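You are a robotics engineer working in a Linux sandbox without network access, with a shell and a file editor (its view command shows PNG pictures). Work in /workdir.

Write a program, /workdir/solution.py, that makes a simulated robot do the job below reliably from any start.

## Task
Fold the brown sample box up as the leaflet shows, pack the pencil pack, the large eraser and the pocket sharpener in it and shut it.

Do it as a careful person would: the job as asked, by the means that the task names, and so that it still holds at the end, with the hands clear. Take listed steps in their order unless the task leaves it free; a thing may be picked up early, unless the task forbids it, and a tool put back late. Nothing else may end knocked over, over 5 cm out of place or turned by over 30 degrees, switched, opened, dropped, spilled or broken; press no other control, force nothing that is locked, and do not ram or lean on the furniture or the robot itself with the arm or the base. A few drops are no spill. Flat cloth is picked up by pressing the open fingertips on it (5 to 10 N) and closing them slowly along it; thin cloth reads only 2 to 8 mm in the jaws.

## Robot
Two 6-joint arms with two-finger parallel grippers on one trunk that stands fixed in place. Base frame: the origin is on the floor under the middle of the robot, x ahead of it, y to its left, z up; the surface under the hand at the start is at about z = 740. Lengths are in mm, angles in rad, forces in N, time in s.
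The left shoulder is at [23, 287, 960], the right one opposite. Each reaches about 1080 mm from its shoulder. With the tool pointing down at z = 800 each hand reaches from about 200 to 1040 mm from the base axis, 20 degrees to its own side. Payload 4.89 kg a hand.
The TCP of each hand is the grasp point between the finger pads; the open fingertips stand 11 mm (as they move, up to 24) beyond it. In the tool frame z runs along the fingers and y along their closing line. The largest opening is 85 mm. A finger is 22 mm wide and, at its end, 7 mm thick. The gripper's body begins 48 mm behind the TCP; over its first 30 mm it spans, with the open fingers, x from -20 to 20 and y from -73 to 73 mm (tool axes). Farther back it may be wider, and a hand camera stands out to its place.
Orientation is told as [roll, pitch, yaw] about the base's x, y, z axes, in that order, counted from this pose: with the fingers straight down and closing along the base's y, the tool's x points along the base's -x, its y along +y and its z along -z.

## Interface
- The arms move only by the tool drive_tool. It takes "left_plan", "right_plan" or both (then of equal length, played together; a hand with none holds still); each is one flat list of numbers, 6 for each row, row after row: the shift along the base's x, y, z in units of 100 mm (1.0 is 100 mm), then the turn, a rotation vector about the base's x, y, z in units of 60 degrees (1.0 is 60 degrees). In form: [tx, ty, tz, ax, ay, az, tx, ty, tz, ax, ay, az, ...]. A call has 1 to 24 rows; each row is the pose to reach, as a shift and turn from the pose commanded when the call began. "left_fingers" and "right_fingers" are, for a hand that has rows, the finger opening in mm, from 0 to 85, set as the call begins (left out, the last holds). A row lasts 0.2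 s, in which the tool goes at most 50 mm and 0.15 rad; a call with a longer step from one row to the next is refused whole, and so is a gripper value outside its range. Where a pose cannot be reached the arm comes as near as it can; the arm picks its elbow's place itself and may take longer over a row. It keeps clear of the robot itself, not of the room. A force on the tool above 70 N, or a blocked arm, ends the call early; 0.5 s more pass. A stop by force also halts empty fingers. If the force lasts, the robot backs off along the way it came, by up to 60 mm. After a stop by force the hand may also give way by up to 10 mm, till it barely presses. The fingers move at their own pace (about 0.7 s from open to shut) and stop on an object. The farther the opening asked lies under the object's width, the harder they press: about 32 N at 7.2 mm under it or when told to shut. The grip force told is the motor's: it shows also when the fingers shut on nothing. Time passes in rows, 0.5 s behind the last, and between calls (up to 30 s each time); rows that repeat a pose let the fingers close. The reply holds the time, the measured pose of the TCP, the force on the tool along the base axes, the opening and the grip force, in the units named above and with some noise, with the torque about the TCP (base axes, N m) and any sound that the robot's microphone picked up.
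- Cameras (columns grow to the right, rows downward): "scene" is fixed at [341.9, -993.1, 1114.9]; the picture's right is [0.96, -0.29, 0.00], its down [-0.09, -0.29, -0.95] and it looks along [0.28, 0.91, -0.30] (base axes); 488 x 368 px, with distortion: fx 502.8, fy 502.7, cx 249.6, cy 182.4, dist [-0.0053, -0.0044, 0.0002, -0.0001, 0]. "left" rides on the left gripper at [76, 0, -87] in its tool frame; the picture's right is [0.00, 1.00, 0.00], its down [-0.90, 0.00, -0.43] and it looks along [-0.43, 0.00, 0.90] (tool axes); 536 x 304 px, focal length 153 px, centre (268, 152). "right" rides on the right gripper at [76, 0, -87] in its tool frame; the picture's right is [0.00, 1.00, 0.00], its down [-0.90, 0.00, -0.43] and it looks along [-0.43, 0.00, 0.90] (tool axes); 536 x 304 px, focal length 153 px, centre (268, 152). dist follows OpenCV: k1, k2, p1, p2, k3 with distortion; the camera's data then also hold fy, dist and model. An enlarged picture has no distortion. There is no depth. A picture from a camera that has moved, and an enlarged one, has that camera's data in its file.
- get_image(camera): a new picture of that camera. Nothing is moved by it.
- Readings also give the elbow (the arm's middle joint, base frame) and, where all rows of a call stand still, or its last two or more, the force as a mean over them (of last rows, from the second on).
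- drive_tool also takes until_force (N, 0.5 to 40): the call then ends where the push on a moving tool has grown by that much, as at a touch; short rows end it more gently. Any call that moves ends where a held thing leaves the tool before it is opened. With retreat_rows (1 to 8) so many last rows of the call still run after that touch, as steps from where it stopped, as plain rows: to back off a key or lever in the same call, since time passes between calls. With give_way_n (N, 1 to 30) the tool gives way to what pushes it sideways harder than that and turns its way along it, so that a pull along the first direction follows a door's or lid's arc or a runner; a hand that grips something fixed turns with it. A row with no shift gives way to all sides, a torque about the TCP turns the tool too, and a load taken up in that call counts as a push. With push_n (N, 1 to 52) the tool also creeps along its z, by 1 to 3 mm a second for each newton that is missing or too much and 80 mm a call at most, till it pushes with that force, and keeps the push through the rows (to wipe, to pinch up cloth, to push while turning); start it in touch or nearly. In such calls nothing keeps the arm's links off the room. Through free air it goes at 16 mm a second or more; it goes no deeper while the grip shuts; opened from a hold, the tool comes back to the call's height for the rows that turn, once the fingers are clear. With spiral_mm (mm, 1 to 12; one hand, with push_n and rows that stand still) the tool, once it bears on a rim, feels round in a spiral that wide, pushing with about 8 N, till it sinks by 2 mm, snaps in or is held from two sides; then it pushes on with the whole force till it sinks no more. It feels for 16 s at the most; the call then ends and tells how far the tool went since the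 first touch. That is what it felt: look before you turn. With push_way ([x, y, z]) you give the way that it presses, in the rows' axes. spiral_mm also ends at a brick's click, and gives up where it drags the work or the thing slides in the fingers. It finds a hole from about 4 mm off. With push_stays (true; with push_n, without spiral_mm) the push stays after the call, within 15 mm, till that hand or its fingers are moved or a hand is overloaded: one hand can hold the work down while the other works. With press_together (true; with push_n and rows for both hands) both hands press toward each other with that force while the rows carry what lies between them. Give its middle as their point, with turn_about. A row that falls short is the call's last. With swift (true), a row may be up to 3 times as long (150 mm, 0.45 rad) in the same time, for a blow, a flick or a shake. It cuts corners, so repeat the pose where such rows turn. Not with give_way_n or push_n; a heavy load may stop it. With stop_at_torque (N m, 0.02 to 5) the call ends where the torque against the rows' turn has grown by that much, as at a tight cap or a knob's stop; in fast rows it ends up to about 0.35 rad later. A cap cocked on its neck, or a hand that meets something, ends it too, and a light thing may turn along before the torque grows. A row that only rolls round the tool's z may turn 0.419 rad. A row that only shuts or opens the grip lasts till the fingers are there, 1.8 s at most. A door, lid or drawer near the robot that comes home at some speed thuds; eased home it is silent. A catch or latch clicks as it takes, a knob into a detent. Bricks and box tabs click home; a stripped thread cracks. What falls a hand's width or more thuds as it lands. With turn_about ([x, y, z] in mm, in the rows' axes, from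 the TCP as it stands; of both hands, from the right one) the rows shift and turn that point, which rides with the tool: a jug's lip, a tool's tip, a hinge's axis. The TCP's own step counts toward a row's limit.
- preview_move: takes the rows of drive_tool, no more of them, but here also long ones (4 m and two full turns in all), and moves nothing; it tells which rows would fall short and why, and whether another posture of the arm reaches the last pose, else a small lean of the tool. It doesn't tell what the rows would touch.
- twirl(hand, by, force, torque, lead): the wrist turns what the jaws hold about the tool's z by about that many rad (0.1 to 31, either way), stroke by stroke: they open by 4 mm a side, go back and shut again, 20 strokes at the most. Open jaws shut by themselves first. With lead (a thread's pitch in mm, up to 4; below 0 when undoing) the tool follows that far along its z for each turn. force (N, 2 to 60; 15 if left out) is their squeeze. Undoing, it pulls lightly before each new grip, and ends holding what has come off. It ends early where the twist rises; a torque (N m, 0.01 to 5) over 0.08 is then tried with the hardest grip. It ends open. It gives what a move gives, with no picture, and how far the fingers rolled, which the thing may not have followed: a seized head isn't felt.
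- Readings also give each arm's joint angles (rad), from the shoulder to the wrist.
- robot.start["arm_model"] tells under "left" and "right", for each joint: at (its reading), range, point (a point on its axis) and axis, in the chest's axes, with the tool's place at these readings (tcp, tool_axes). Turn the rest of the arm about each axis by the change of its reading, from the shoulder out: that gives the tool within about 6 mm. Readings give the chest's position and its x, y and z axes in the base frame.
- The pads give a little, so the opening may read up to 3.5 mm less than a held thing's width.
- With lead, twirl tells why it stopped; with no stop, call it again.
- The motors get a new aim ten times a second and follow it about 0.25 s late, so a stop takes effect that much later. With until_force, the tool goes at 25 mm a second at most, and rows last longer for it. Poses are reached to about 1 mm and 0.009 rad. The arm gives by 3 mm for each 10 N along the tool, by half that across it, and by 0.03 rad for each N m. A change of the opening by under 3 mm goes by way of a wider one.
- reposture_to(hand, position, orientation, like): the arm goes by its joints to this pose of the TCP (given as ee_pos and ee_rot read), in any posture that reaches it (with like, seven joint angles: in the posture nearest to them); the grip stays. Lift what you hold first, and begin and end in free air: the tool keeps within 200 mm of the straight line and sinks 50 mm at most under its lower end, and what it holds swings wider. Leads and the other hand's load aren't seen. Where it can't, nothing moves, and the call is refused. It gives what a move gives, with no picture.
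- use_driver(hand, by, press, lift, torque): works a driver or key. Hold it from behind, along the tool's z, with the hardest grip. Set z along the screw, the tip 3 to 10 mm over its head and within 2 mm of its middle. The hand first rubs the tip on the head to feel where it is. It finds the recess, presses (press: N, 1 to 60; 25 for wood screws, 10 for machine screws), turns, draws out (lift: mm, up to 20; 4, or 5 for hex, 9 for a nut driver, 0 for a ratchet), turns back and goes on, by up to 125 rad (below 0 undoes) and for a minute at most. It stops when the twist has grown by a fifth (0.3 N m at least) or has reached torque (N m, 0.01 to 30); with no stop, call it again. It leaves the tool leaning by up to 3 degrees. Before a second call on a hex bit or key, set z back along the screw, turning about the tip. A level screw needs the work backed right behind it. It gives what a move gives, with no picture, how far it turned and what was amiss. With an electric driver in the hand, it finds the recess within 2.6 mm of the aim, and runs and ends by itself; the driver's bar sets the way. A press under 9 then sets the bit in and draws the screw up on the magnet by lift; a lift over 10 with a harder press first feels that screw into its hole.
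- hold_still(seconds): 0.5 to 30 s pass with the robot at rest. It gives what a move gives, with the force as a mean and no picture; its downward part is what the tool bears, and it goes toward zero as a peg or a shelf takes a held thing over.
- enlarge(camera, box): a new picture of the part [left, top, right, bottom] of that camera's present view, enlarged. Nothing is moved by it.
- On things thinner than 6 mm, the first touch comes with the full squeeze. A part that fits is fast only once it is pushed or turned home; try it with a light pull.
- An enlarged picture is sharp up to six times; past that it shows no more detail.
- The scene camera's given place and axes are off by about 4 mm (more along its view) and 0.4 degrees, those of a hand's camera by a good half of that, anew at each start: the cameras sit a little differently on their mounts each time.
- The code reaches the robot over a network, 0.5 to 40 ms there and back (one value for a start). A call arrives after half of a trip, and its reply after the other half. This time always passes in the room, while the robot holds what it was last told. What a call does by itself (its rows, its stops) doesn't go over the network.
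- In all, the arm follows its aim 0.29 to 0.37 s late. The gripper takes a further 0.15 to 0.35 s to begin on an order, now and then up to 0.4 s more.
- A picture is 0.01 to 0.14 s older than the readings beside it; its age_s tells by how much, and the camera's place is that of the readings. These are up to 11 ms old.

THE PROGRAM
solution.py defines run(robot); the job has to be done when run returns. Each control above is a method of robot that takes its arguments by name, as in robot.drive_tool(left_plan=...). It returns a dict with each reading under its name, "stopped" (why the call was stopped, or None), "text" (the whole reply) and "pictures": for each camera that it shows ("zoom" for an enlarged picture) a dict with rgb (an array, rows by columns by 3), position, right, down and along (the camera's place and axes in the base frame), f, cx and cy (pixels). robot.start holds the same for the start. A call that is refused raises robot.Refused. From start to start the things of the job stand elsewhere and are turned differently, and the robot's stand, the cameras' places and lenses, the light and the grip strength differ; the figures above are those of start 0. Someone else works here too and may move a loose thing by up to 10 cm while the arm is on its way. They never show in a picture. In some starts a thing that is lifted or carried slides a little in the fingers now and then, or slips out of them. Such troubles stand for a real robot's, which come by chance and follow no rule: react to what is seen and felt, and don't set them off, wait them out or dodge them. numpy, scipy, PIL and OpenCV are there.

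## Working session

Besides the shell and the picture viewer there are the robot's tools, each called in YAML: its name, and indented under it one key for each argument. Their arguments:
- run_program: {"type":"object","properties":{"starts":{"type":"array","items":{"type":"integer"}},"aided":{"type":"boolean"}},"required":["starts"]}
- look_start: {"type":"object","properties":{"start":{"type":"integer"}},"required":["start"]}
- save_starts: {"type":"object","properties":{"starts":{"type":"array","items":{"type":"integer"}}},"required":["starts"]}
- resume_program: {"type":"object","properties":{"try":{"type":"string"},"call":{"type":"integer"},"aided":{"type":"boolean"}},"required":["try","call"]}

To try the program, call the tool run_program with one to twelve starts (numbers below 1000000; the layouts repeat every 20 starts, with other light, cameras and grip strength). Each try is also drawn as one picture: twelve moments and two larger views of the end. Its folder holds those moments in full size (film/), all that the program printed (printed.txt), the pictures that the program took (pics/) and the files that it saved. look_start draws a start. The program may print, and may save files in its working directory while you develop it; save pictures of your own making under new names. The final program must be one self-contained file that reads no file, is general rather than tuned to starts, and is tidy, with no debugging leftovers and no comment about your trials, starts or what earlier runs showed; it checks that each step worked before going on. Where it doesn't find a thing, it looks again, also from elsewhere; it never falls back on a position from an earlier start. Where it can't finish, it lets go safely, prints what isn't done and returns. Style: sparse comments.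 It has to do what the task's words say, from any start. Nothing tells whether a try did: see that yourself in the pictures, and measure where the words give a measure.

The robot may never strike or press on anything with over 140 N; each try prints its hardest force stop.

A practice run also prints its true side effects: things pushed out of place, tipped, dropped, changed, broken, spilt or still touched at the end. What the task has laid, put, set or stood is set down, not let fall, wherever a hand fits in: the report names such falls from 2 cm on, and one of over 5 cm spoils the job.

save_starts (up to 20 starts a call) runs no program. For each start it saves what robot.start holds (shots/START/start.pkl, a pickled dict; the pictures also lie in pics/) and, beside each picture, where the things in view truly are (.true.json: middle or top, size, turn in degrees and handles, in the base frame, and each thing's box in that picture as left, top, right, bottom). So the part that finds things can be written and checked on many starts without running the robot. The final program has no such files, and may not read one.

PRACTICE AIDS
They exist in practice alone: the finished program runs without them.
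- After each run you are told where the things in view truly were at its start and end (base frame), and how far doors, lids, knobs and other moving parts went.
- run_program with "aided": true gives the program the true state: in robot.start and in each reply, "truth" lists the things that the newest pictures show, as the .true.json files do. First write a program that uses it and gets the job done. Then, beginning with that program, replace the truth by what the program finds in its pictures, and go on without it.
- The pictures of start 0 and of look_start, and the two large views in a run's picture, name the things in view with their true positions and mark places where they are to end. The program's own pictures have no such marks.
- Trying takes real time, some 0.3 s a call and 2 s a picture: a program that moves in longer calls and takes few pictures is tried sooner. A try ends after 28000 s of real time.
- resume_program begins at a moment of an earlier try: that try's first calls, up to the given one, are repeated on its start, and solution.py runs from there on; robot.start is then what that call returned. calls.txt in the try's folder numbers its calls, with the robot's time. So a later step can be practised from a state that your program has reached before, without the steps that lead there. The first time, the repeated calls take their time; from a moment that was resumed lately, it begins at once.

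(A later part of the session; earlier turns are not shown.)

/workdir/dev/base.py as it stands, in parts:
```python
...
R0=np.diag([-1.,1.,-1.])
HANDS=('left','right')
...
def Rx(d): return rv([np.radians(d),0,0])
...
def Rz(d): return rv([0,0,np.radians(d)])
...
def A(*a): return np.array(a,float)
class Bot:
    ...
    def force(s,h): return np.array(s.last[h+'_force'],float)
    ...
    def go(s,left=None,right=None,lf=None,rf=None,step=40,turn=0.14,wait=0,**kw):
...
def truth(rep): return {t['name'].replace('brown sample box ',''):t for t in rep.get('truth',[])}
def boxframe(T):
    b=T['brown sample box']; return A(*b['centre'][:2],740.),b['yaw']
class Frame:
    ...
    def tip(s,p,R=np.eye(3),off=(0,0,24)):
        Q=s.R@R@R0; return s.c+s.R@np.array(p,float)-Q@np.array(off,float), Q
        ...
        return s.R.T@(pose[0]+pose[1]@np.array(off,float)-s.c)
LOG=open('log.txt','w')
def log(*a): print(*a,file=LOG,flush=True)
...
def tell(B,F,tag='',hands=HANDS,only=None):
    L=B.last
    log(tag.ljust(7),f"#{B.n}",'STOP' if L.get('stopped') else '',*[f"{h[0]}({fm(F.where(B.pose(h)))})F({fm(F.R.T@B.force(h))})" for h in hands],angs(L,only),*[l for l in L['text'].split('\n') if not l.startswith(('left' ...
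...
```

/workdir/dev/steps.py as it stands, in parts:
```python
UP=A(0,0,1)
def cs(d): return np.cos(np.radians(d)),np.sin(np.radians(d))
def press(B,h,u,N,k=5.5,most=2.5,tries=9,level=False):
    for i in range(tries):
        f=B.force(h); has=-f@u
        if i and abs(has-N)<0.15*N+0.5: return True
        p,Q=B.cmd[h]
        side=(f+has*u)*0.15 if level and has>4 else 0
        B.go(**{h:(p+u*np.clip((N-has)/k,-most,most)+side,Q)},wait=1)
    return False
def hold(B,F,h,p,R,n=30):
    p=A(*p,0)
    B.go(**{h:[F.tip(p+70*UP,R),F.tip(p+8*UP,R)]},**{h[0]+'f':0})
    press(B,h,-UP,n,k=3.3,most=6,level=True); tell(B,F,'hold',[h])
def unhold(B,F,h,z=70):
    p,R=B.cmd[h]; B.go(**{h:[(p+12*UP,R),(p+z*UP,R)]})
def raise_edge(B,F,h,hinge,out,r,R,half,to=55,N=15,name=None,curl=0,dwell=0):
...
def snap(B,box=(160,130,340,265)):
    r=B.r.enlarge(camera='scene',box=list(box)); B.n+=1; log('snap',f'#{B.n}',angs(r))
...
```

View /workdir/view/v.png

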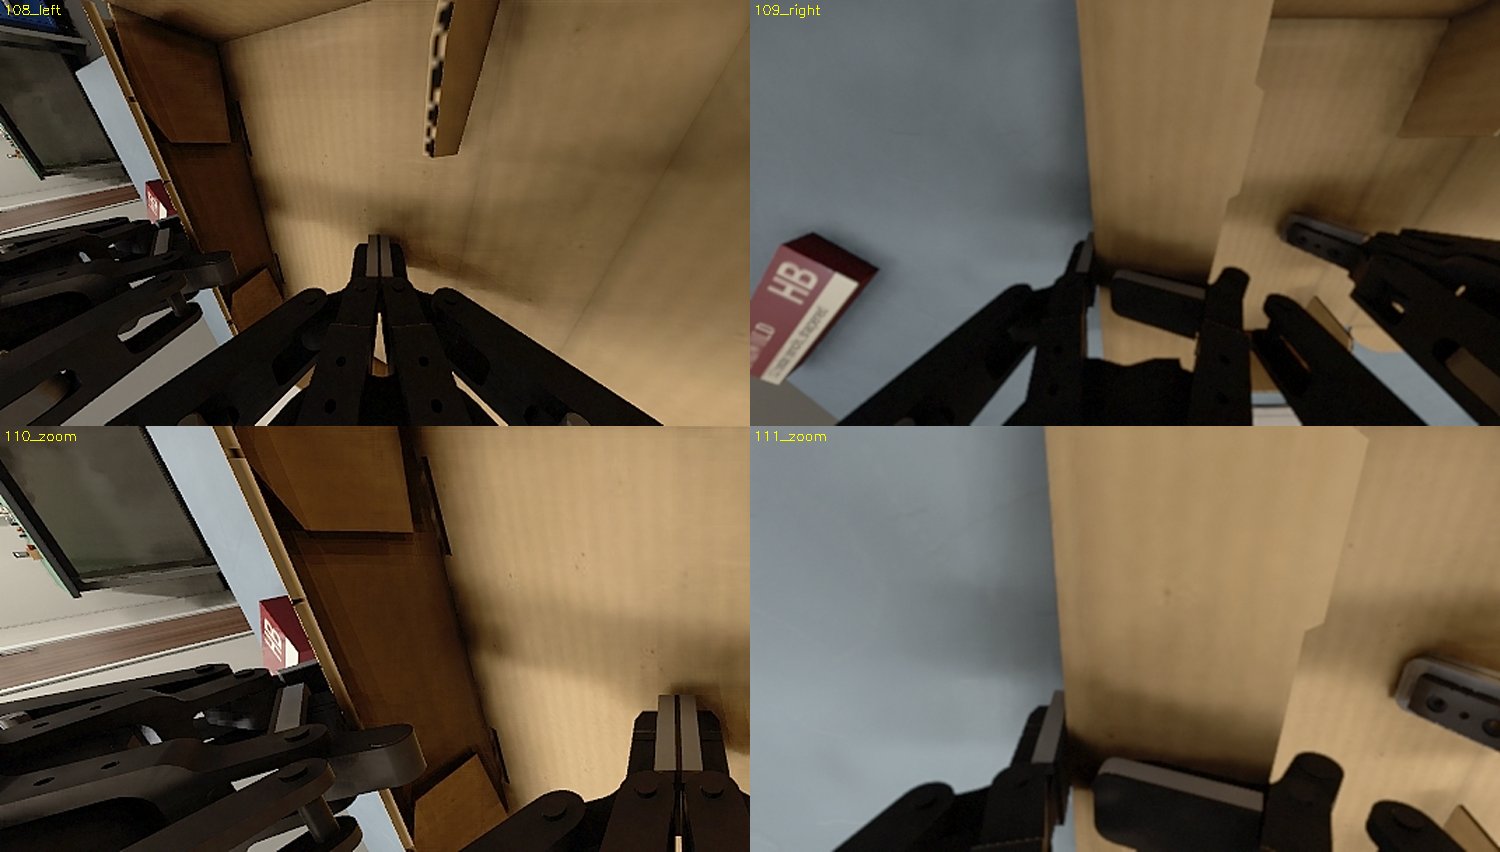

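```bash
cd /workdir
cat >> dev/steps.py <<'EOF'
def chain(a,b,c,d):
    p=A(-81.6,1.4); t=0
    for ang,L in ((a,48),(b,7),(c,d)):
        t+=ang; p=p+L*A(-cs(t)[0],cs(t)[1])
    return p+1.4*A(-cs(t)[1],-cs(t)[0])
EOF
cat > dev/e13.py <<'EOF'
def run(robot):
    B=Bot(robot); T=truth(robot.start); c,yaw=boxframe(T); F=Frame(c,yaw); h='right'
    O=['fw','wt','iw']
    def fin(y,z,lean,corner): return F.tip((0,y,z),Rx(-lean)@Rz(90),(-11*corner,0,24))
    for a,b,c,d,lean,corner,dz in ((52,40,14,30,0,1,0),(68,44,16,30,0,1,1),(76,56,22,30,10,1,2),(79,68,30,30,22,1,2.5),(82,78,44,30,28,1,3),
                                (86,84,50,20,28,-1,3),(88,88,60,31,25,-1,2),(89,88,70,39,20,-1,1)):
        y,z=chain(a,b,c,d); B.go(right=fin(y,z-dz,lean,corner),step=8); tell(B,F,f'{a},{b},{c}',[h],O)
    snap(B)
    for k in range(8):
        y-=3; B.go(right=fin(y,z-dz+0.2*k,lean,corner),wait=2); tell(B,F,f'{y:.0f}',[h],O)
        if np.linalg.norm(B.force(h))>40: break
    robot.get_image(camera='left')
EOF
cat dev/base.py dev/steps.py dev/e13.py > solution.py; python3 - <<'EOF'
import sys; sys.path.insert(0,'dev')
exec(open('dev/base.py').read().replace("LOG=open('log.txt','w')","LOG=None"))
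print((Rz(90)@R0)@A(-11,0,24))
EOF
```

```text
[ 2.44249065e-15  1.10000000e+01 -2.40000000e+01]
```

resume_program:
  try: "runs/020_start5"
  call: 58
  aided: true

```text
start 5: the program ran to its end; ended at 139 s after 11 calls; force stops 1, the hardest at 81 N; side effects: sample box is still touched; sample box inner is still touched; picture: runs/022_start5/film.png
truly, at the start (base frame, mm): brown sample box middle [582.0, -106.0, 741.0], turned -2.0 degrees; pencil pack middle [663.0, -465.0, 748.0], turned 130.0 degrees; brown sample box inside top [582.0, -104.0, 743.0], turned -2.0 degrees; large eraser middle [676.0, 293.0, 748.0], turned -175.0 degrees; pocket sharpener middle [885.0, 298.0, 749.0], turned 27.0 degrees; brown sample box lid flap middle [592.0, 196.0, 741.0], turned to 0.0 degrees (shut 90.0, open 0.0); brown sample box lid middle [588.0, 100.0, 741.0], turned to 0.0 degrees (shut 90.0, open 0.0); brown sample box right lid wing middle [716.0, 99.0, 741.0], turned to 0.0 degrees (shut 90.0, open 0.0); brown sample box back wall middle [585.0, 0.0, 741.0], turned to -0.0 degrees (shut 90.0, open 0.0); brown sample box left lid wing middle [461.0, 108.0, 741.0], turned to 0.0 degrees (shut 90.0, open 0.0); brown sample box inner wall middle [576.0, -266.0, 741.0], turned to -0.0 degrees (shut 90.0, open 0.0); brown sample box right back ear middle [723.0, -5.0, 741.0], turned to 0.0 degrees (shut 90.0, open 0.0); brown sample box right front ear middle [716.0, -218.0, 741.0], turned to -0.0 degrees (shut 90.0, open 0.0); brown sample box wall top middle [577.0, -239.0, 741.0], turned to -0.0 degrees (shut 90.0, open 0.0); brown sample box front wall middle [578.0, -211.0, 741.0], turned to -0.0 degrees (shut 90.0,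 open 0.0); brown sample box right side middle [720.0, -110.0, 741.0], turned to 0.0 degrees (shut 90.0, open 0.0)
truly, at the end (base frame, mm): brown sample box middle [586.0, -104.0, 741.0], turned -2.0 degrees; pencil pack middle [663.0, -465.0, 748.0], turned 130.0 degrees; brown sample box inside top [586.0, -102.0, 743.0], turned -2.0 degrees; large eraser middle [676.0, 293.0, 748.0], turned -175.0 degrees; pocket sharpener middle [885.0, 298.0, 749.0], turned 27.0 degrees; brown sample box inner wall middle [584.0, -165.0, 788.0], turned to 24.8 degrees (shut 90.0, open 0.0); brown sample box wall top middle [584.0, -192.0, 790.0], turned to 83.7 degrees (shut 90.0, open 0.0); brown sample box back wall middle [589.0, 2.0, 741.0], turned to 0.1 degrees (shut 90.0, open 0.0); brown sample box front wall middle [584.0, -190.0, 765.0], turned to 78.3 degrees (shut 90.0, open 0.0); brown sample box left back ear middle [501.0, -26.0, 765.0], turned to 95.9 degrees (shut 90.0, open 0.0); brown sample box right back ear middle [674.0, -30.0, 764.0], turned to 94.8 degrees (shut 90.0, open 0.0); brown sample box right front ear middle [671.0, -171.0, 764.0], turned to 117.7 degrees (shut 90.0, open 0.0); brown sample box left front ear middle [499.0, -172.0, 765.0], turned to 105.1 degrees (shut 90.0, open 0.0); brown sample box left side middle [472.0, -100.0, 766.0], turned to 90.9 degrees (shut 90.0, open 0.0); brown sample box right side middle [699.0, -107.0, 766.0], turned to 92.2 degrees (shut 90.0, open 0.0); brown sample box lid middle [592.0, 103.0, 742.0], turned to -0.1 degrees (shut 90.0, open 0.0)
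truly, parts that move: brown sample box lid flap turns from 90 (shut) to 0 (open) degrees: 0 at the start, 0 to 0 on the way, 0 at the end; brown sample box lid turns from 90 (shut) to 0 (open) degrees: 0 at the start, -0.1 to 0 on the way, -0.1 at the end; brown sample box right lid wing turns from 90 (shut) to 0 (open) degrees: 0 at the start, 0 to 0 on the way, 0 at the end; brown sample box back wall turns from 90 (shut) to 0 (open) degrees: -0 at the start, -0 to 0.2 on the way, 0.1 at the end; brown sample box left lid wing turns from 90 (shut) to 0 (open) degrees: 0 at the start, 0 to 0 on the way, -0 at the end; brown sample box inner wall turns from 90 (shut) to 0 (open) degrees: -0 at the start, -0 to 24.8 on the way, 24.8 at the end; brown sample box right back ear turns from 90 (shut) to 0 (open) degrees: 0 at the start, 0 to 94.8 on the way, 94.8 at the end; brown sample box right front ear turns from 90 (shut) to 0 (open) degrees: -0 at the start, -0 to 120 on the way, 117.7 at the end
```

```bash
cd /workdir && dev/L 300
```

```text
52,40,14 #1  r(-0.4,-115.8,76.9)F(0.0,-3.3,2.3) B585,-104,741/-2/0 fw=46 iw=15 lbe=96 lfe=92 ls=76 rbe=95 rfe=88 rs=63 wt=46
68,44,16 #2  r(-0.3,-91.2,77.4)F(0.3,-1.8,2.5) B585,-104,741/-2/0 fw=61 iw=15 lbe=96 lfe=92 ls=76 rbe=95 rfe=88 rs=63 wt=54
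76,56,22 #3  r(-0.1,-73.5,70.1)F(-0.2,-1.1,6.0) B585,-104,741/-2/0 fw=70 iw=15 lbe=96 lfe=92 ls=76 rbe=95 rfe=98 rs=66 wt=68
79,68,30 #4  r(-0.1,-64.5,61.8)F(-0.4,1.3,9.9) B585,-104,741/-2/0 fw=74 iw=16 lbe=96 lfe=102 ls=82 rbe=95 rfe=115 rs=79 wt=80
82,78,44 #5  r(0.1,-62.0,53.1)F(-3.4,-4.3,26.7) B585,-104,741/-2/0 fw=75 iw=19 lbe=96 lfe=105 ls=91 rbe=95 rfe=118 rs=92 wt=90
86,84,50 #6  r(1.6,-56.2,52.2)F(-7.1,-21.9,57.5) B585,-104,741/-2/0 fw=77 iw=20 lbe=96 lfe=106 ls=91 rbe=95 rfe=120 rs=92 wt=88
88,88,60 #7 STOP r(3.1,-54.4,53.7)F(-1.9,2.0,6.6) B586,-104,741/-2/0 fw=76 iw=18 lbe=96 lfe=104 ls=91 rbe=95 rfe=117 rs=91 wt=90 stops so far: 1, the hardest at 81 N
89,88,70 #8  r(3.3,-53.7,50.6)F(-10.3,-11.4,48.2) B586,-104,741/-2/0 fw=78 iw=24 lbe=96 lfe=105 ls=91 rbe=95 rfe=118 rs=92 wt=85 stops so far: 1, the hardest at 81 N
snap #9 B586,-104,741/-2/0 fw=78 iw=24 lbe=96 lfe=105 ls=91 rbe=95 rfe=118 rs=92 wt=85
-62     #10  r(3.3,-53.1,50.3)F(-10.9,-2.9,48.1) B586,-104,741/-2/0 fw=78 iw=25 lbe=96 lfe=105 ls=91 rbe=95 rfe=118 rs=92 wt=84 stops so far: 1, the hardest at 81 N
```

```bash
cd /workdir && cat > dev/e13.py <<'EOF'
def run(robot):
    B=Bot(robot); T=truth(robot.start); c,yaw=boxframe(T); F=Frame(c,yaw); h='right'
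    O=['fw','wt','iw']
    def fin(y,z,lean,corner): return F.tip((0,y,z),Rx(-lean)@Rz(90),(-11*corner,0,24))
    for a,b,c,d,lean,corner,dz in ((52,32,11,35,0,1,0),(70,27,9,39,0,1,0),(86,26,8,39,0,1,0),(88,40,12,39,0,1,1),(89,55,14,39,10,1,1.5),(89,70,16,39,20,1,2),(89,82,22,39,30,1,2),(89,87,38,39,38,1,2),
                                (89,88,48,24,35,-1,3),(89,88,60,32,28,-1,2),(89,88,70,40,20,-1,1)):
        y,z=chain(a,b,c,d); B.go(right=fin(y,z-dz,lean,corner),step=8); tell(B,F,f'{a},{b},{c}',[h],O)
        if np.linalg.norm(B.force(h))>35: return
    snap(B)
    for k in range(8):
        y-=3; B.go(right=fin(y,z-dz+0.2*k,lean,corner),wait=2); tell(B,F,f'{y:.0f}',[h],O)
        if np.linalg.norm(B.force(h))>40: break
    robot.get_image(camera='left')
EOF
cat dev/base.py dev/steps.py dev/e13.py > solution.py
```

```text
(no output)
```

resume_program:
  try: "runs/020_start5"
  call: 58
  aided: true

```text
start 5: the program ran to its end; ended at 137 s after 7 calls; force stops 0; side effects: sample box is still touched; sample box inner is still touched; picture: runs/023_start5/film.png
truly, at the start (base frame, mm): brown sample box middle [582.0, -106.0, 741.0], turned -2.0 degrees; pencil pack middle [663.0, -465.0, 748.0], turned 130.0 degrees; brown sample box inside top [582.0, -104.0, 743.0], turned -2.0 degrees; large eraser middle [676.0, 293.0, 748.0], turned -175.0 degrees; pocket sharpener middle [885.0, 298.0, 749.0], turned 27.0 degrees; brown sample box lid flap middle [592.0, 196.0, 741.0], turned to 0.0 degrees (shut 90.0, open 0.0); brown sample box lid middle [588.0, 100.0, 741.0], turned to 0.0 degrees (shut 90.0, open 0.0); brown sample box right lid wing middle [716.0, 99.0, 741.0], turned to 0.0 degrees (shut 90.0, open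 0.0); brown sample box back wall middle [585.0, 0.0, 741.0], turned to -0.0 degrees (shut 90.0, open 0.0); brown sample box left lid wing middle [461.0, 108.0, 741.0], turned to 0.0 degrees (shut 90.0, open 0.0); brown sample box inner wall middle [576.0, -266.0, 741.0], turned to -0.0 degrees (shut 90.0, open 0.0); brown sample box right back ear middle [723.0, -5.0, 741.0], turned to 0.0 degrees (shut 90.0, open 0.0); brown sample box right front ear middle [716.0, -218.0, 741.0], turned to -0.0 degrees (shut 90.0, open 0.0); brown sample box wall top middle [577.0, -239.0, 741.0], turned to -0.0 degrees (shut 90.0, open 0.0); brown sample box front wall middle [578.0, -211.0, 741.0], turned to -0.0 degrees (shut 90.0, open 0.0); brown sample box right side middle [720.0, -110.0, 741.0], turned to 0.0 degrees (shut 90.0, open 0.0)
truly, at the end (base frame, mm): brown sample box middle [585.0, -104.0, 741.0], turned -2.0 degrees; pencil pack middle [663.0, -465.0, 748.0], turned 130.0 degrees; brown sample box inside top [585.0, -102.0, 743.0], turned -2.0 degrees; large eraser middle [676.0, 293.0, 748.0], turned -175.0 degrees; pocket sharpener middle [885.0, 298.0, 749.0], turned 27.0 degrees; brown sample box inner wall middle [584.0, -152.0, 796.0], turned to 39.6 degrees (shut 90.0, open 0.0); brown sample box wall top middle [583.0, -178.0, 792.0], turned to 38.8 degrees (shut 90.0, open 0.0); brown sample box back wall middle [588.0, 2.0, 741.0], turned to 0.2 degrees (shut 90.0, open 0.0); brown sample box front wall middle [583.0, -183.0, 766.0], turned to 95.9 degrees (shut 90.0, open 0.0); brown sample box left back ear middle [495.0, -26.0, 771.0], turned to 95.9 degrees (shut 90.0, open 0.0); brown sample box right back ear middle [681.0, -31.0, 771.0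], turned to 94.8 degrees (shut 90.0, open 0.0); brown sample box left front ear middle [489.0, -165.0, 770.0], turned to 119.4 degrees (shut 90.0, open 0.0); brown sample box right front ear middle [679.0, -169.0, 770.0], turned to 123.1 degrees (shut 90.0, open 0.0); brown sample box left side middle [466.0, -100.0, 765.0], turned to 77.7 degrees (shut 90.0, open 0.0); brown sample box right side middle [705.0, -107.0, 765.0], turned to 76.7 degrees (shut 90.0, open 0.0); brown sample box lid middle [591.0, 102.0, 742.0], turned to -0.1 degrees (shut 90.0, open 0.0)
truly, parts that move: brown sample box lid flap turns from 90 (shut) to 0 (open) degrees: 0 at the start, 0 to 0 on the way, 0 at the end; brown sample box lid turns from 90 (shut) to 0 (open) degrees: 0 at the start, -0.1 to 0 on the way, -0.1 at the end; brown sample box right lid wing turns from 90 (shut) to 0 (open) degrees: 0 at the start, 0 to 0 on the way, 0 at the end; brown sample box back wall turns from 90 (shut) to 0 (open) degrees: -0 at the start, -0 to 0.2 on the way, 0.2 at the end; brown sample box left lid wing turns from 90 (shut) to 0 (open) degrees: 0 at the start, 0 to 0 on the way, 0 at the end; brown sample box inner wall turns from 90 (shut) to 0 (open) degrees: -0 at the start, -0 to 39.6 on the way, 39.6 at the end; brown sample box right back ear turns from 90 (shut) to 0 (open) degrees: 0 at the start, 0 to 94.8 on the way, 94.8 at the end; brown sample box right front ear turns from 90 (shut) to 0 (open) degrees: -0 at the start, -0 to 123.1 on the way, 123.1 at the end
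```

```bash
cd /workdir && dev/L 300
```

```text
52,32,11 #1  r(-0.6,-121.3,80.9)F(0.6,-2.0,-1.2) B585,-104,741/-2/0 fw=49 iw=12 lbe=96 lfe=92 ls=76 rbe=95 rfe=88 rs=63 wt=36
70,27,9 #2  r(-0.2,-99.0,91.2)F(0.1,-1.4,0.1) B585,-104,741/-2/0 fw=64 iw=12 lbe=96 lfe=92 ls=76 rbe=95 rfe=88 rs=63 wt=35
86,26,8 #3  r(-0.3,-75.9,90.9)F(0.1,-1.2,0.6) B585,-104,741/-2/0 fw=79 iw=12 lbe=96 lfe=92 ls=76 rbe=95 rfe=88 rs=63 wt=35
88,40,12 #4  r(-0.2,-61.2,81.2)F(-0.7,-1.3,3.5) B585,-104,741/-2/0 fw=89 iw=13 lbe=96 lfe=96 ls=76 rbe=95 rfe=103 rs=65 wt=38
89,55,14 #5  r(-0.1,-52.2,71.6)F(1.0,-0.8,5.2) B585,-104,741/-2/0 fw=95 iw=15 lbe=96 lfe=113 ls=76 rbe=95 rfe=116 rs=70 wt=44
89,70,16 #6  r(-0.2,-47.3,65.3)F(-6.2,-7.2,19.3) B585,-104,741/-2/0 fw=96 iw=22 lbe=96 lfe=119 ls=77 rbe=95 rfe=122 rs=76 wt=49
89,82,22 #7  r(-0.3,-46.7,63.6)F(-7.5,-10.4,44.5) B585,-104,741/-2/0 fw=96 iw=40 lbe=96 lfe=119 ls=78 rbe=95 rfe=123 rs=77 wt=39
```

```bash
cd /workdir
cat > dev/e14.py <<'EOF'
def run(robot):
    B=Bot(robot); T=truth(robot.start); c,yaw=boxframe(T); F=Frame(c,yaw); h='right'
    O=['fw','wt','iw']
    B.go(right=[F.tip((160,-190,80)),F.tip((160,-20,70)),F.tip((160,-20,25)),F.tip((125,-20,25))],wait=8); tell(B,F,'side',[h],O)
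    B.go(right=[F.tip((160,-20,25)),F.tip((160,-20,70)),F.tip((160,-200,90)),F.tip((-70,-230,90),Rz(90))])
    unhold(B,F,'left')
    R=Rx(-48); at=lambda z: F.tip((30,-133,z),R,(0,6.3,24))
    B.go(left=[at(90),at(8)]); press(B,'left',-UP,25,k=3.3,most=5,level=True); tell(B,F,'hold',['left'],O)
    R=Rz(90)
    at=raise_edge(B,F,h,(-70,-136.5),A(0,-1,0),44.5,R,11,to=55,N=15,name='iw',dwell=5)
    snap(B)
    B.go(right=[at(52,37),at(52,3)],step=20); tell(B,F,'rel',[h],O)
    unhold(B,F,'left',90); hold(B,F,'left',(0,45),Rx(-35))
    fin=lambda y,z: F.tip((0,y-11,z),R)
    B.go(right=fin(-186,3))
    for a,b,c in ((0,3,25),(0,8,36),(10,11,42),(24,12,44),(34,12,44)):
        y,z=chain(a,b,c,44.5); B.go(right=fin(y+1,max(3,z-14)),step=8); tell(B,F,f'{a},{b},{c}',[h],O)
    def fin(y,z,lean,corner): return F.tip((0,y,z),Rx(-lean)@Rz(90),(-11*corner,0,24))
    for a,b,c,d,lean,corner,dz in ((52,12,44,33,0,1,0),(68,12,50,36,0,1,1),(78,12,62,36,10,1,1),(83,13,80,36,22,1,1.5),(87,15,98,36,32,1,2),(89,25,105,36,38,1,2),
                                (89,40,105,24,35,-1,3),(89,52,105,32,28,-1,2),(89,60,105,40,20,-1,1)):
        y,z=chain(a,b,c,d); B.go(right=fin(y,z-dz,lean,corner),step=8); tell(B,F,f'{a},{b},{c}',[h],O)
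        if np.linalg.norm(B.force(h))>35: return
    snap(B)
    for k in range(8):
        y-=3; B.go(right=fin(y,z-dz+0.2*k,lean,corner),wait=2); tell(B,F,f'{y:.0f}',[h],O)
        if np.linalg.norm(B.force(h))>30: break
    robot.get_image(camera='left')
EOF
cat dev/base.py dev/steps.py dev/e14.py > solution.py
```

```text
(no output)
```

resume_program:
  try: "runs/012_start5"
  call: 44
  aided: true

```text
start 5: the program ran to its end; ended at 161 s after 38 calls; force stops 0; side effects: sample box is still touched; sample box inner is still touched; picture: runs/024_start5/film.png
truly, at the start (base frame, mm): brown sample box middle [582.0, -106.0, 741.0], turned -2.0 degrees; pencil pack middle [663.0, -465.0, 748.0], turned 130.0 degrees; brown sample box inside top [582.0, -104.0, 743.0], turned -2.0 degrees; large eraser middle [676.0, 293.0, 748.0], turned -175.0 degrees; pocket sharpener middle [885.0, 298.0, 749.0], turned 27.0 degrees; brown sample box lid flap middle [592.0, 196.0, 741.0], turned to 0.0 degrees (shut 90.0, open 0.0); brown sample box lid middle [588.0, 100.0, 741.0], turned to 0.0 degrees (shut 90.0, open 0.0); brown sample box right lid wing middle [716.0, 99.0, 741.0], turned to 0.0 degrees (shut 90.0, open 0.0); brown sample box back wall middle [585.0, 0.0, 741.0], turned to -0.0 degrees (shut 90.0, open 0.0); brown sample box left lid wing middle [461.0, 108.0, 741.0], turned to 0.0 degrees (shut 90.0, open 0.0); brown sample box inner wall middle [576.0, -266.0, 741.0], turned to -0.0 degrees (shut 90.0, open 0.0); brown sample box right back ear middle [723.0, -5.0, 741.0], turned to 0.0 degrees (shut 90.0, open 0.0); brown sample box right front ear middle [716.0, -218.0, 741.0], turned to -0.0 degrees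 (shut 90.0, open 0.0); brown sample box wall top middle [577.0, -239.0, 741.0], turned to -0.0 degrees (shut 90.0, open 0.0); brown sample box front wall middle [578.0, -211.0, 741.0], turned to -0.0 degrees (shut 90.0, open 0.0); brown sample box right side middle [720.0, -110.0, 741.0], turned to 0.0 degrees (shut 90.0, open 0.0)
truly, at the end (base frame, mm): brown sample box middle [596.0, -102.0, 741.0], turned -6.0 degrees; pencil pack middle [663.0, -465.0, 748.0], turned 130.0 degrees; brown sample box inside top [596.0, -100.0, 743.0], turned -6.0 degrees; large eraser middle [676.0, 293.0, 748.0], turned -175.0 degrees; pocket sharpener middle [885.0, 298.0, 749.0], turned 27.0 degrees; brown sample box inner wall middle [590.0, -158.0, 792.0], turned to 89.2 degrees (shut 90.0, open 0.0); brown sample box wall top middle [587.0, -181.0, 793.0], turned to 11.0 degrees (shut 90.0, open 0.0); brown sample box back wall middle [608.0, 3.0, 741.0], turned to 0.2 degrees (shut 90.0, open 0.0); brown sample box front wall middle [587.0, -182.0, 766.0], turned to 91.0 degrees (shut 90.0, open 0.0); brown sample box left back ear middle [513.0, -17.0, 770.0], turned to 95.9 degrees (shut 90.0, open 0.0); brown sample box left front ear middle [498.0, -169.0, 771.0], turned to 91.9 degrees (shut 90.0, open 0.0); brown sample box right back ear middle [696.0, -36.0, 770.0], turned to 94.7 degrees (shut 90.0, open 0.0); brown sample box right front ear middle [677.0, -188.0, 770.0], turned to 93.3 degrees (shut 90.0, open 0.0); brown sample box left side middle [478.0, -89.0, 765.0], turned to 79.3 degrees (shut 90.0, open 0.0); brown sample box right side middle [714.0, -115.0, 765.0], turned to 79.7 degrees (shut 90.0, open 0.0); brown sample box lid middle [619.0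, 103.0, 742.0], turned to -0.2 degrees (shut 90.0, open 0.0)
truly, parts that move: brown sample box lid flap turns from 90 (shut) to 0 (open) degrees: 0 at the start, 0 to 0 on the way, 0 at the end; brown sample box lid turns from 90 (shut) to 0 (open) degrees: 0 at the start, -0.2 to 0 on the way, -0.2 at the end; brown sample box right lid wing turns from 90 (shut) to 0 (open) degrees: 0 at the start, 0 to 0 on the way, 0 at the end; brown sample box back wall turns from 90 (shut) to 0 (open) degrees: -0 at the start, -0 to 0.2 on the way, 0.2 at the end; brown sample box left lid wing turns from 90 (shut) to 0 (open) degrees: 0 at the start, 0 to 0 on the way, -0 at the end; brown sample box inner wall turns from 90 (shut) to 0 (open) degrees: -0 at the start, -0.4 to 89.2 on the way, 89.2 at the end; brown sample box right back ear turns from 90 (shut) to 0 (open) degrees: 0 at the start, 0 to 94.8 on the way, 94.7 at the end; brown sample box right front ear turns from 90 (shut) to 0 (open) degrees: -0 at the start, -0 to 94.8 on the way, 93.3 at the end
```

```bash
cd /workdir && dev/L 300
```

```text
side    #1  r(125.1,-22.2,26.8)F(5.2,2.7,0.1) B584,-106,741/-2/0 fw=0 iw=-0 lbe=96 lfe=92 ls=76 rbe=95 rfe=88 rs=92 wt=-0
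hold    #7  l(28.5,-138.6,6.7)F(-3.3,-1.4,21.7) B585,-106,742/-2/0 fw=-0 iw=-0 lbe=96 lfe=92 ls=76 rbe=95 rfe=88 rs=79 wt=1
table   #9  r(-69.8,-197.4,0.0)F(-0.1,0.1,0.1) B585,-106,742/-2/0 iw=-0 lbe=96 lfe=92 ls=76 rbe=95 rfe=88 rs=79 wt=1
edge    #19  r(-70.8,-186.4,-0.2)F(-2.1,-11.2,3.0) B593,-100,742/-5/0 iw=-0 lbe=96 lfe=91 ls=76 rbe=95 rfe=88 rs=79 wt=1
arc     #20  r(-70.3,-168.9,36.0)F(-2.6,-14.8,5.4) B596,-99,742/-6/0 iw=40 lbe=96 lfe=91 ls=76 rbe=95 rfe=88 rs=79 wt=6
snap #21 B596,-99,742/-6/0 iw=40 lbe=96 lfe=91 ls=76 rbe=95 rfe=88 rs=79 wt=6
rel     #22  r(-71.1,-199.8,5.8)F(-0.3,0.4,0.0) B597,-101,742/-6/0 fw=-0 iw=16 lbe=96 lfe=91 ls=76 rbe=95 rfe=88 rs=79 wt=1
hold    #26  l(-0.5,45.1,3.8)F(-4.3,0.5,25.1) B596,-102,741/-6/0 iw=16 lbe=96 lfe=91 ls=76 rbe=95 rfe=88 rs=79 wt=1
0,3,25  #28  r(0.4,-187.1,8.6)F(-0.3,-3.0,-0.1) B596,-102,741/-6/0 fw=0 iw=16 lbe=96 lfe=91 ls=76 rbe=95 rfe=88 rs=79 wt=1
0,8,36  #29  r(0.6,-182.2,20.7)F(-0.1,-6.1,1.3) B596,-102,741/-6/0 fw=1 iw=26 lbe=96 lfe=91 ls=76 rbe=95 rfe=88 rs=79 wt=5
10,11,42 #30  r(1.8,-170.1,39.3)F(0.9,-7.9,3.2) B596,-102,741/-6/0 fw=6 iw=37 lbe=96 lfe=91 ls=76 rbe=95 rfe=88 rs=79 wt=11
24,12,44 #31  r(0.9,-151.6,56.7)F(1.5,-4.5,-0.3) B596,-102,741/-6/0 fw=17 iw=45 lbe=96 lfe=91 ls=76 rbe=95 rfe=88 rs=79 wt=14
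34,12,44 #32  r(0.0,-139.1,66.7)F(-0.7,-4.6,1.3) B596,-102,741/-6/0 fw=28 iw=45 lbe=96 lfe=91 ls=76 rbe=95 rfe=88 rs=79 wt=13
52,12,44 #33  r(0.4,-118.2,80.4)F(1.1,-3.3,1.6) B596,-102,741/-6/0 fw=48 iw=41 lbe=96 lfe=91 ls=76 rbe=95 rfe=88 rs=79 wt=11
68,12,50 #34  r(0.7,-89.9,83.6)F(0.8,-2.6,3.3) B596,-102,741/-6/0 fw=68 iw=41 lbe=96 lfe=91 ls=76 rbe=95 rfe=88 rs=79 wt=11
78,12,62 #35  r(0.6,-71.9,78.2)F(-0.6,-1.3,4.1) B596,-102,741/-6/0 fw=85 iw=40 lbe=96 lfe=91 ls=76 rbe=95 rfe=88 rs=79 wt=10
83,13,80 #36  r(1.1,-63.6,69.6)F(-1.6,-9.1,12.1) B596,-102,741/-6/0 fw=91 iw=56 lbe=96 lfe=93 ls=77 rbe=95 rfe=95 rs=79 wt=11
87,15,98 #37  r(1.2,-59.9,61.6)F(-2.4,-13.5,28.4) B596,-102,741/-6/0 fw=91 iw=82 lbe=96 lfe=92 ls=78 rbe=95 rfe=94 rs=79 wt=10
89,25,105 #38  r(1.6,-58.7,58.6)F(-5.3,-11.2,48.8) B596,-102,741/-6/0 fw=91 iw=89 lbe=96 lfe=92 ls=79 rbe=95 rfe=93 rs=80 wt=11
```

```bash
cd /workdir && cat > dev/e12.py <<'EOF'
def run(robot):
    B=Bot(robot); T=truth(robot.start); c,yaw=boxframe(T); F=Frame(c,yaw); h='right'
    tell(B,F,'now',HANDS,['fw','wt','iw'])
    for n in ('front wall','wall top','inner wall','left front ear','right side'):
        if n in T: log(n,T[n])
    robot.get_image(camera='left'); robot.get_image(camera='right')
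    robot.enlarge(camera='left',box=[0,0,300,200]); robot.enlarge(camera='scene',box=[225,165,345,265])
EOF
cat dev/base.py dev/steps.py dev/e12.py > solution.py
```

```text
(no output)
```

resume_program:
  try: "runs/024_start5"
  call: 80
  aided: true

```text
start 5: the program ran to its end; ended at 160 s after 4 calls; force stops 0; side effects: sample box is still touched; sample box inner is still touched; picture: runs/025_start5/film.png
truly, at the start (base frame, mm): brown sample box middle [582.0, -106.0, 741.0], turned -2.0 degrees; pencil pack middle [663.0, -465.0, 748.0], turned 130.0 degrees; brown sample box inside top [582.0, -104.0, 743.0], turned -2.0 degrees; large eraser middle [676.0, 293.0, 748.0], turned -175.0 degrees; pocket sharpener middle [885.0, 298.0, 749.0], turned 27.0 degrees; brown sample box lid flap middle [592.0, 196.0, 741.0], turned to 0.0 degrees (shut 90.0, open 0.0); brown sample box lid middle [588.0, 100.0, 741.0], turned to 0.0 degrees (shut 90.0, open 0.0); brown sample box right lid wing middle [716.0, 99.0, 741.0], turned to 0.0 degrees (shut 90.0, open 0.0); brown sample box back wall middle [585.0, 0.0, 741.0], turned to -0.0 degrees (shut 90.0, open 0.0); brown sample box left lid wing middle [461.0, 108.0, 741.0], turned to 0.0 degrees (shut 90.0, open 0.0); brown sample box inner wall middle [576.0, -266.0, 741.0], turned to -0.0 degrees (shut 90.0, open 0.0); brown sample box right back ear middle [723.0, -5.0, 741.0], turned to 0.0 degrees (shut 90.0, open 0.0); brown sample box right front ear middle [716.0, -218.0, 741.0], turned to -0.0 degrees (shut 90.0, open 0.0); brown sample box wall top middle [577.0, -239.0, 741.0], turned to -0.0 degrees (shut 90.0, open 0.0); brown sample box front wall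 middle [578.0, -211.0, 741.0], turned to -0.0 degrees (shut 90.0, open 0.0); brown sample box right side middle [720.0, -110.0, 741.0], turned to 0.0 degrees (shut 90.0, open 0.0)
truly, at the end (base frame, mm): brown sample box middle [596.0, -102.0, 741.0], turned -6.0 degrees; pencil pack middle [663.0, -465.0, 748.0], turned 130.0 degrees; brown sample box inside top [597.0, -100.0, 743.0], turned -6.0 degrees; large eraser middle [676.0, 293.0, 748.0], turned -175.0 degrees; pocket sharpener middle [885.0, 298.0, 749.0], turned 27.0 degrees; brown sample box inner wall middle [590.0, -158.0, 805.0], turned to 56.3 degrees (shut 90.0, open 0.0); brown sample box wall top middle [588.0, -181.0, 793.0], turned to 11.0 degrees (shut 90.0, open 0.0); brown sample box back wall middle [608.0, 3.0, 741.0], turned to 0.1 degrees (shut 90.0, open 0.0); brown sample box front wall middle [587.0, -182.0, 766.0], turned to 91.4 degrees (shut 90.0, open 0.0); brown sample box left back ear middle [512.0, -16.0, 771.0], turned to 95.9 degrees (shut 90.0, open 0.0); brown sample box left front ear middle [497.0, -168.0, 772.0], turned to 93.3 degrees (shut 90.0, open 0.0); brown sample box right back ear middle [697.0, -37.0, 770.0], turned to 94.7 degrees (shut 90.0, open 0.0); brown sample box right front ear middle [678.0, -187.0, 771.0], turned to 95.4 degrees (shut 90.0, open 0.0); brown sample box left side middle [478.0, -88.0, 765.0], turned to 76.7 degrees (shut 90.0, open 0.0); brown sample box right side middle [714.0, -115.0, 765.0], turned to 78.9 degrees (shut 90.0, open 0.0); brown sample box lid middle [620.0, 103.0, 742.0], turned to -0.1 degrees (shut 90.0, open 0.0)
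truly, parts that move: brown sample box lid flap turns from 90 (shut) to 0 (open) degrees: 0 at the start, 0 to 0 on the way, 0 at the end; brown sample box lid turns from 90 (shut) to 0 (open) degrees: 0 at the start, -0.1 to 0 on the way, -0.1 at the end; brown sample box right lid wing turns from 90 (shut) to 0 (open) degrees: 0 at the start, 0 to 0 on the way, 0 at the end; brown sample box back wall turns from 90 (shut) to 0 (open) degrees: -0 at the start, -0 to 0.1 on the way, 0.1 at the end; brown sample box left lid wing turns from 90 (shut) to 0 (open) degrees: 0 at the start, 0 to 0 on the way, -0 at the end; brown sample box inner wall turns from 90 (shut) to 0 (open) degrees: -0 at the start, -0.3 to 56.3 on the way, 56.3 at the end; brown sample box right back ear turns from 90 (shut) to 0 (open) degrees: 0 at the start, 0 to 94.8 on the way, 94.7 at the end; brown sample box right front ear turns from 90 (shut) to 0 (open) degrees: -0 at the start, -0 to 95.5 on the way, 95.4 at the end
```

```bash
cd /workdir && dev/L 300; python3 dev/vw.py last 'pics/*' 2 1.4 -4:
```

```text
now     #0  l(-13.6,40.3,3.9)F(-2.5,-0.1,23.5) r(-4.6,-68.6,69.2)F(1.5,-9.4,13.5) B596,-102,741/-6/0 fw=91 iw=56 lbe=96 lfe=93 ls=77 rbe=95 rfe=96 rs=79 wt=11
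front wall {'name': 'brown sample box front wall', 'centre': [587.0, -182.0, 766.0], 'moves': 'turns', 'axis': [-0.99, 0.11, 0.0], 'pivot': [587.0, -183.0, 741.0], 'now': 91.4, 'shut_open': [90.0, 0.0]}
wall top {'name': 'brown sample box wall top', 'centre': [588.0, -181.0, 793.0], 'moves': 'turns', 'axis': [-0.99, 0.11, 0.0], 'pivot': [587.0, -182.0, 789.0], 'now': 10.9, 'shut_open': [90.0, 0.0]}
inner wall {'name': 'brown sample box inner wall', 'centre': [590.0, -159.0, 805.0], 'handles': [[592.0, -144.0, 811.0]], 'moves': 'turns', 'axis': [-0.99, 0.11, 0.0], 'pivot': [588.0, -180.0, 796.0], 'now': 55.8, 'shut_open': [90.0, 0.0]}
left front ear {'name': 'brown sample box left front ear', 'centre': [497.0, -168.0, 772.0], 'handles': [[522.0, -169.0, 767.0]], 'moves': 'turns', 'axis': [-0.23, 0.03, 0.97], 'pivot': [469.0, -166.0, 766.0], 'now': 93.3, 'shut_open': [90.0, 0.0]}
right side {'name': 'brown sample box right side', 'centre': [714.0, -115.0, 765.0], 'moves': 'turns', 'axis': [-0.11, -0.99, 0.0], 'pivot': [710.0, -115.0, 741.0], 'now': 78.9, 'shut_open': [90.0, 0.0]}
/workdir/runs/025_start5 4
```

View /workdir/view/v.png

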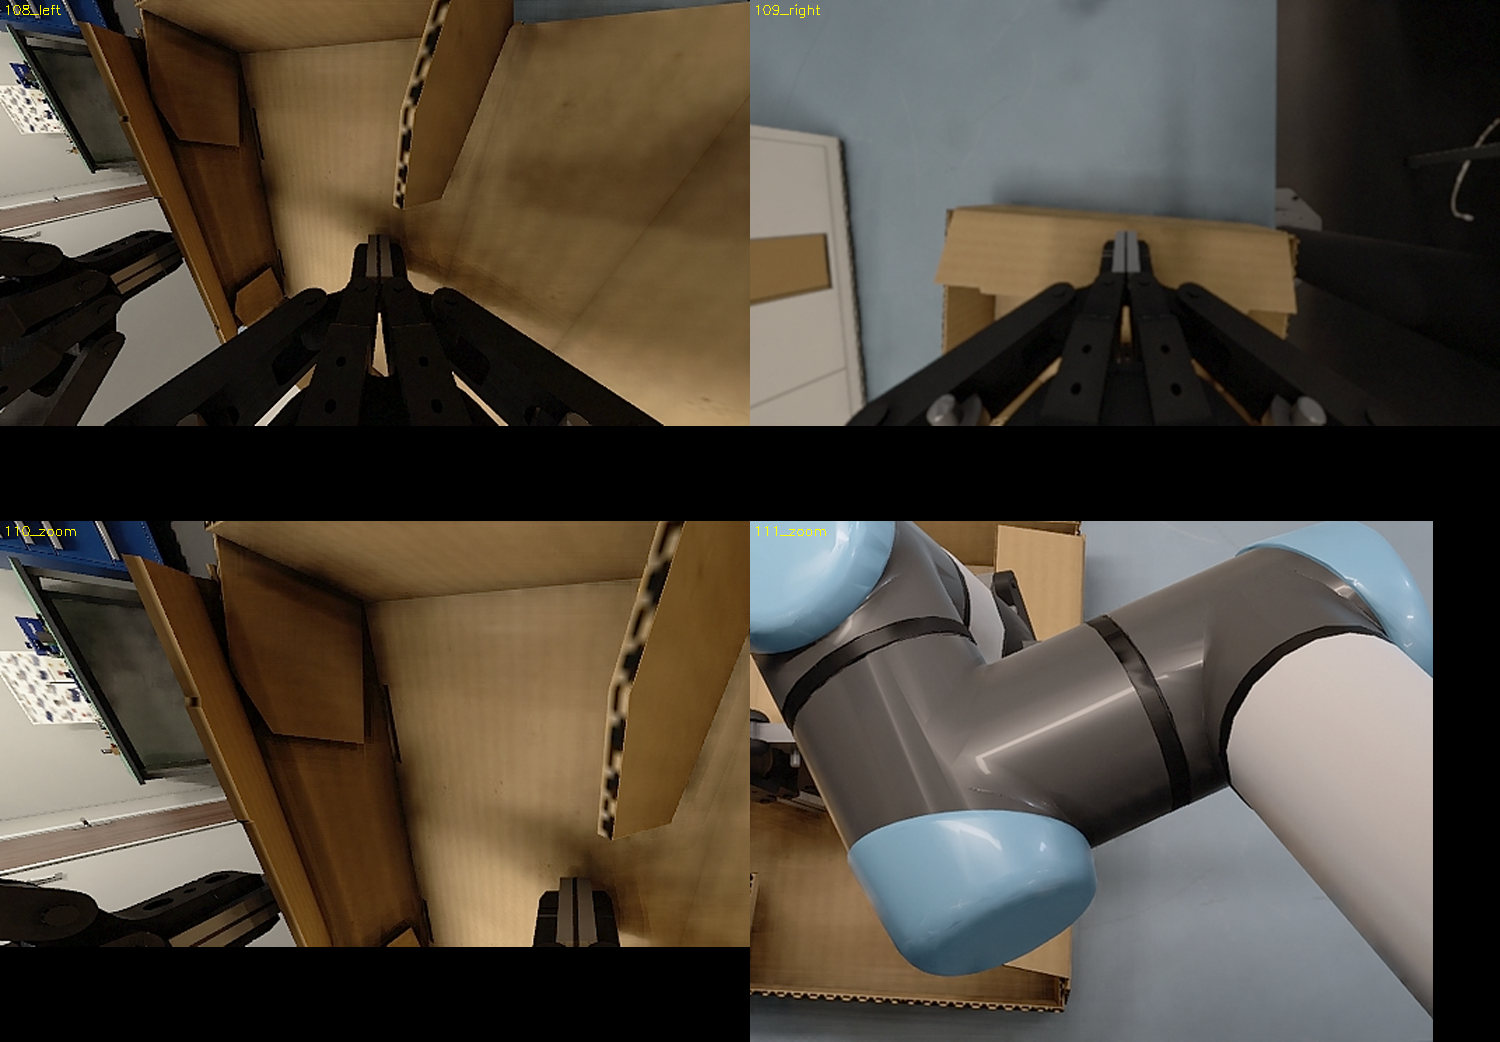

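```bash
cd /workdir
cat > dev/e15.py <<'EOF'
def run(robot):
    B=Bot(robot); T=truth(robot.start); c,yaw=boxframe(T); F=Frame(c,yaw); h='right'
    O=['fw','wt','iw']
    def fin(y,z,lean,corner): return F.tip((0,y,z),Rx(-lean)@Rz(90),(-11*corner,0,24))
    for a,b,c,d,lean,corner,dz in ((50,12,42,36,0,1,0),(68,12,42,40,0,1,0),(84,11,42,42,0,1,0),(86,11,60,39,10,1,1),(84,11,80,36,22,1,1.5),(83,12,98,36,32,1,2),(85,22,105,36,38,1,2),
                                (87,38,102,24,35,-1,3),(88,50,102,32,28,-1,2),(89,58,103,40,20,-1,1)):
        y,z=chain(a,b,c,d); B.go(right=fin(y,z-dz,lean,corner),step=8); tell(B,F,f'{a},{b},{c}',[h],O)
        if np.linalg.norm(B.force(h))>35: return
    snap(B)
    for k in range(8):
        y-=3; B.go(right=fin(y,z-dz+0.2*k,lean,corner),wait=2); tell(B,F,f'{y:.0f}',[h],O)
        if np.linalg.norm(B.force(h))>30: break
    robot.get_image(camera='left')
EOF
cat dev/base.py dev/steps.py dev/e15.py > solution.py
```

```text
(no output)
```

resume_program:
  try: "runs/024_start5"
  call: 76
  aided: true

```text
start 5: the program ran to its end; ended at 163 s after 7 calls; force stops 0; side effects: sample box is still touched; sample box inner is still touched; picture: runs/026_start5/film.png
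truly, at the start (base frame, mm): brown sample box middle [582.0, -106.0, 741.0], turned -2.0 degrees; pencil pack middle [663.0, -465.0, 748.0], turned 130.0 degrees; brown sample box inside top [582.0, -104.0, 743.0], turned -2.0 degrees; large eraser middle [676.0, 293.0, 748.0], turned -175.0 degrees; pocket sharpener middle [885.0, 298.0, 749.0], turned 27.0 degrees; brown sample box lid flap middle [592.0, 196.0, 741.0], turned to 0.0 degrees (shut 90.0, open 0.0); brown sample box lid middle [588.0, 100.0, 741.0], turned to 0.0 degrees (shut 90.0, open 0.0); brown sample box right lid wing middle [716.0, 99.0, 741.0], turned to 0.0 degrees (shut 90.0, open 0.0); brown sample box back wall middle [585.0, 0.0, 741.0], turned to -0.0 degrees (shut 90.0, open 0.0); brown sample box left lid wing middle [461.0, 108.0, 741.0], turned to 0.0 degrees (shut 90.0, open 0.0); brown sample box inner wall middle [576.0, -266.0, 741.0], turned to -0.0 degrees (shut 90.0, open 0.0); brown sample box right back ear middle [723.0, -5.0, 741.0], turned to 0.0 degrees (shut 90.0, open 0.0); brown sample box right front ear middle [716.0, -218.0, 741.0], turned to -0.0 degrees (shut 90.0, open 0.0); brown sample box wall top middle [577.0, -239.0, 741.0], turned to -0.0 degrees (shut 90.0, open 0.0); brown sample box front wall middle [578.0, -211.0, 741.0], turned to -0.0 degrees (shut 90.0, open 0.0); brown sample box right side middle [720.0, -110.0, 741.0], turned to 0.0 degrees (shut 90.0, open 0.0)
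truly, at the end (base frame, mm): brown sample box middle [597.0, -102.0, 741.0], turned -6.0 degrees; pencil pack middle [663.0, -465.0, 748.0], turned 130.0 degrees; brown sample box inside top [597.0, -100.0, 743.0], turned -6.0 degrees; large eraser middle [676.0, 293.0, 748.0], turned -175.0 degrees; pocket sharpener middle [885.0, 298.0, 749.0], turned 27.0 degrees; brown sample box inner wall middle [590.0, -158.0, 790.0], turned to 94.5 degrees (shut 90.0, open 0.0); brown sample box wall top middle [588.0, -182.0, 793.0], turned to 9.4 degrees (shut 90.0, open 0.0); brown sample box back wall middle [608.0, 3.0, 741.0], turned to 0.2 degrees (shut 90.0, open 0.0); brown sample box front wall middle [587.0, -183.0, 766.0], turned to 90.7 degrees (shut 90.0, open 0.0); brown sample box left back ear middle [514.0, -17.0, 770.0], turned to 95.9 degrees (shut 90.0, open 0.0); brown sample box left front ear middle [499.0, -169.0, 770.0], turned to 91.2 degrees (shut 90.0, open 0.0); brown sample box left side middle [479.0, -89.0, 765.0], turned to 79.8 degrees (shut 90.0, open 0.0); brown sample box right side middle [714.0, -115.0, 765.0], turned to 79.8 degrees (shut 90.0, open 0.0); brown sample box lid middle [620.0, 103.0, 742.0], turned to -0.2 degrees (shut 90.0, open 0.0); brown sample box left lid wing middle [493.0, 120.0, 742.0], turned to 0.0 degrees (shut 90.0, open 0.0); brown sample box right lid wing middle [747.0, 92.0, 742.0], turned to 0.0 degrees (shut 90.0, open 0.0)
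truly, parts that move: brown sample box lid flap turns from 90 (shut) to 0 (open) degrees: 0 at the start, 0 to 0 on the way, 0 at the end; brown sample box lid turns from 90 (shut) to 0 (open) degrees: 0 at the start, -0.2 to 0 on the way, -0.2 at the end; brown sample box right lid wing turns from 90 (shut) to 0 (open) degrees: 0 at the start, 0 to 0 on the way, 0 at the end; brown sample box back wall turns from 90 (shut) to 0 (open) degrees: -0 at the start, -0 to 0.2 on the way, 0.2 at the end; brown sample box left lid wing turns from 90 (shut) to 0 (open) degrees: 0 at the start, 0 to 0 on the way, 0 at the end; brown sample box inner wall turns from 90 (shut) to 0 (open) degrees: -0 at the start, -0.3 to 94.5 on the way, 94.5 at the end; brown sample box right back ear turns from 90 (shut) to 0 (open) degrees: 0 at the start, 0 to 94.8 on the way, 94.7 at the end; brown sample box right front ear turns from 90 (shut) to 0 (open) degrees: -0 at the start, -0 to 93.7 on the way, 91.2 at the end
```

```bash
cd /workdir && dev/L 300
```

```text
50,12,42 #1  r(-1.2,-119.2,80.3)F(-1.5,-3.6,1.5) B596,-102,741/-6/0 fw=48 iw=46 lbe=96 lfe=91 ls=76 rbe=95 rfe=88 rs=79 wt=12
68,12,42 #2  r(-0.1,-90.1,87.5)F(0.6,-1.0,1.2) B596,-102,741/-6/0 fw=72 iw=38 lbe=96 lfe=91 ls=76 rbe=95 rfe=88 rs=79 wt=9
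84,11,42 #3  r(-0.4,-65.7,86.4)F(-0.4,-1.9,1.9) B596,-102,741/-6/0 fw=91 iw=34 lbe=96 lfe=92 ls=76 rbe=95 rfe=92 rs=79 wt=7
86,11,60 #4  r(0.3,-57.7,75.6)F(1.7,-3.3,5.1) B596,-102,741/-6/0 fw=91 iw=51 lbe=96 lfe=93 ls=76 rbe=95 rfe=94 rs=79 wt=11
84,11,80 #5  r(0.3,-57.2,65.3)F(1.6,-0.4,5.4) B596,-102,741/-6/0 fw=89 iw=74 lbe=96 lfe=89 ls=78 rbe=95 rfe=89 rs=79 wt=11
83,12,98 #6  r(0.0,-56.6,58.7)F(-0.8,2.0,15.8) B596,-102,741/-6/0 fw=90 iw=89 lbe=96 lfe=90 ls=79 rbe=95 rfe=90 rs=79 wt=8
85,22,105 #7  r(-0.0,-55.6,54.8)F(-3.7,-1.6,36.0) B597,-102,741/-6/0 fw=91 iw=94 lbe=96 lfe=91 ls=80 rbe=95 rfe=91 rs=80 wt=9
```

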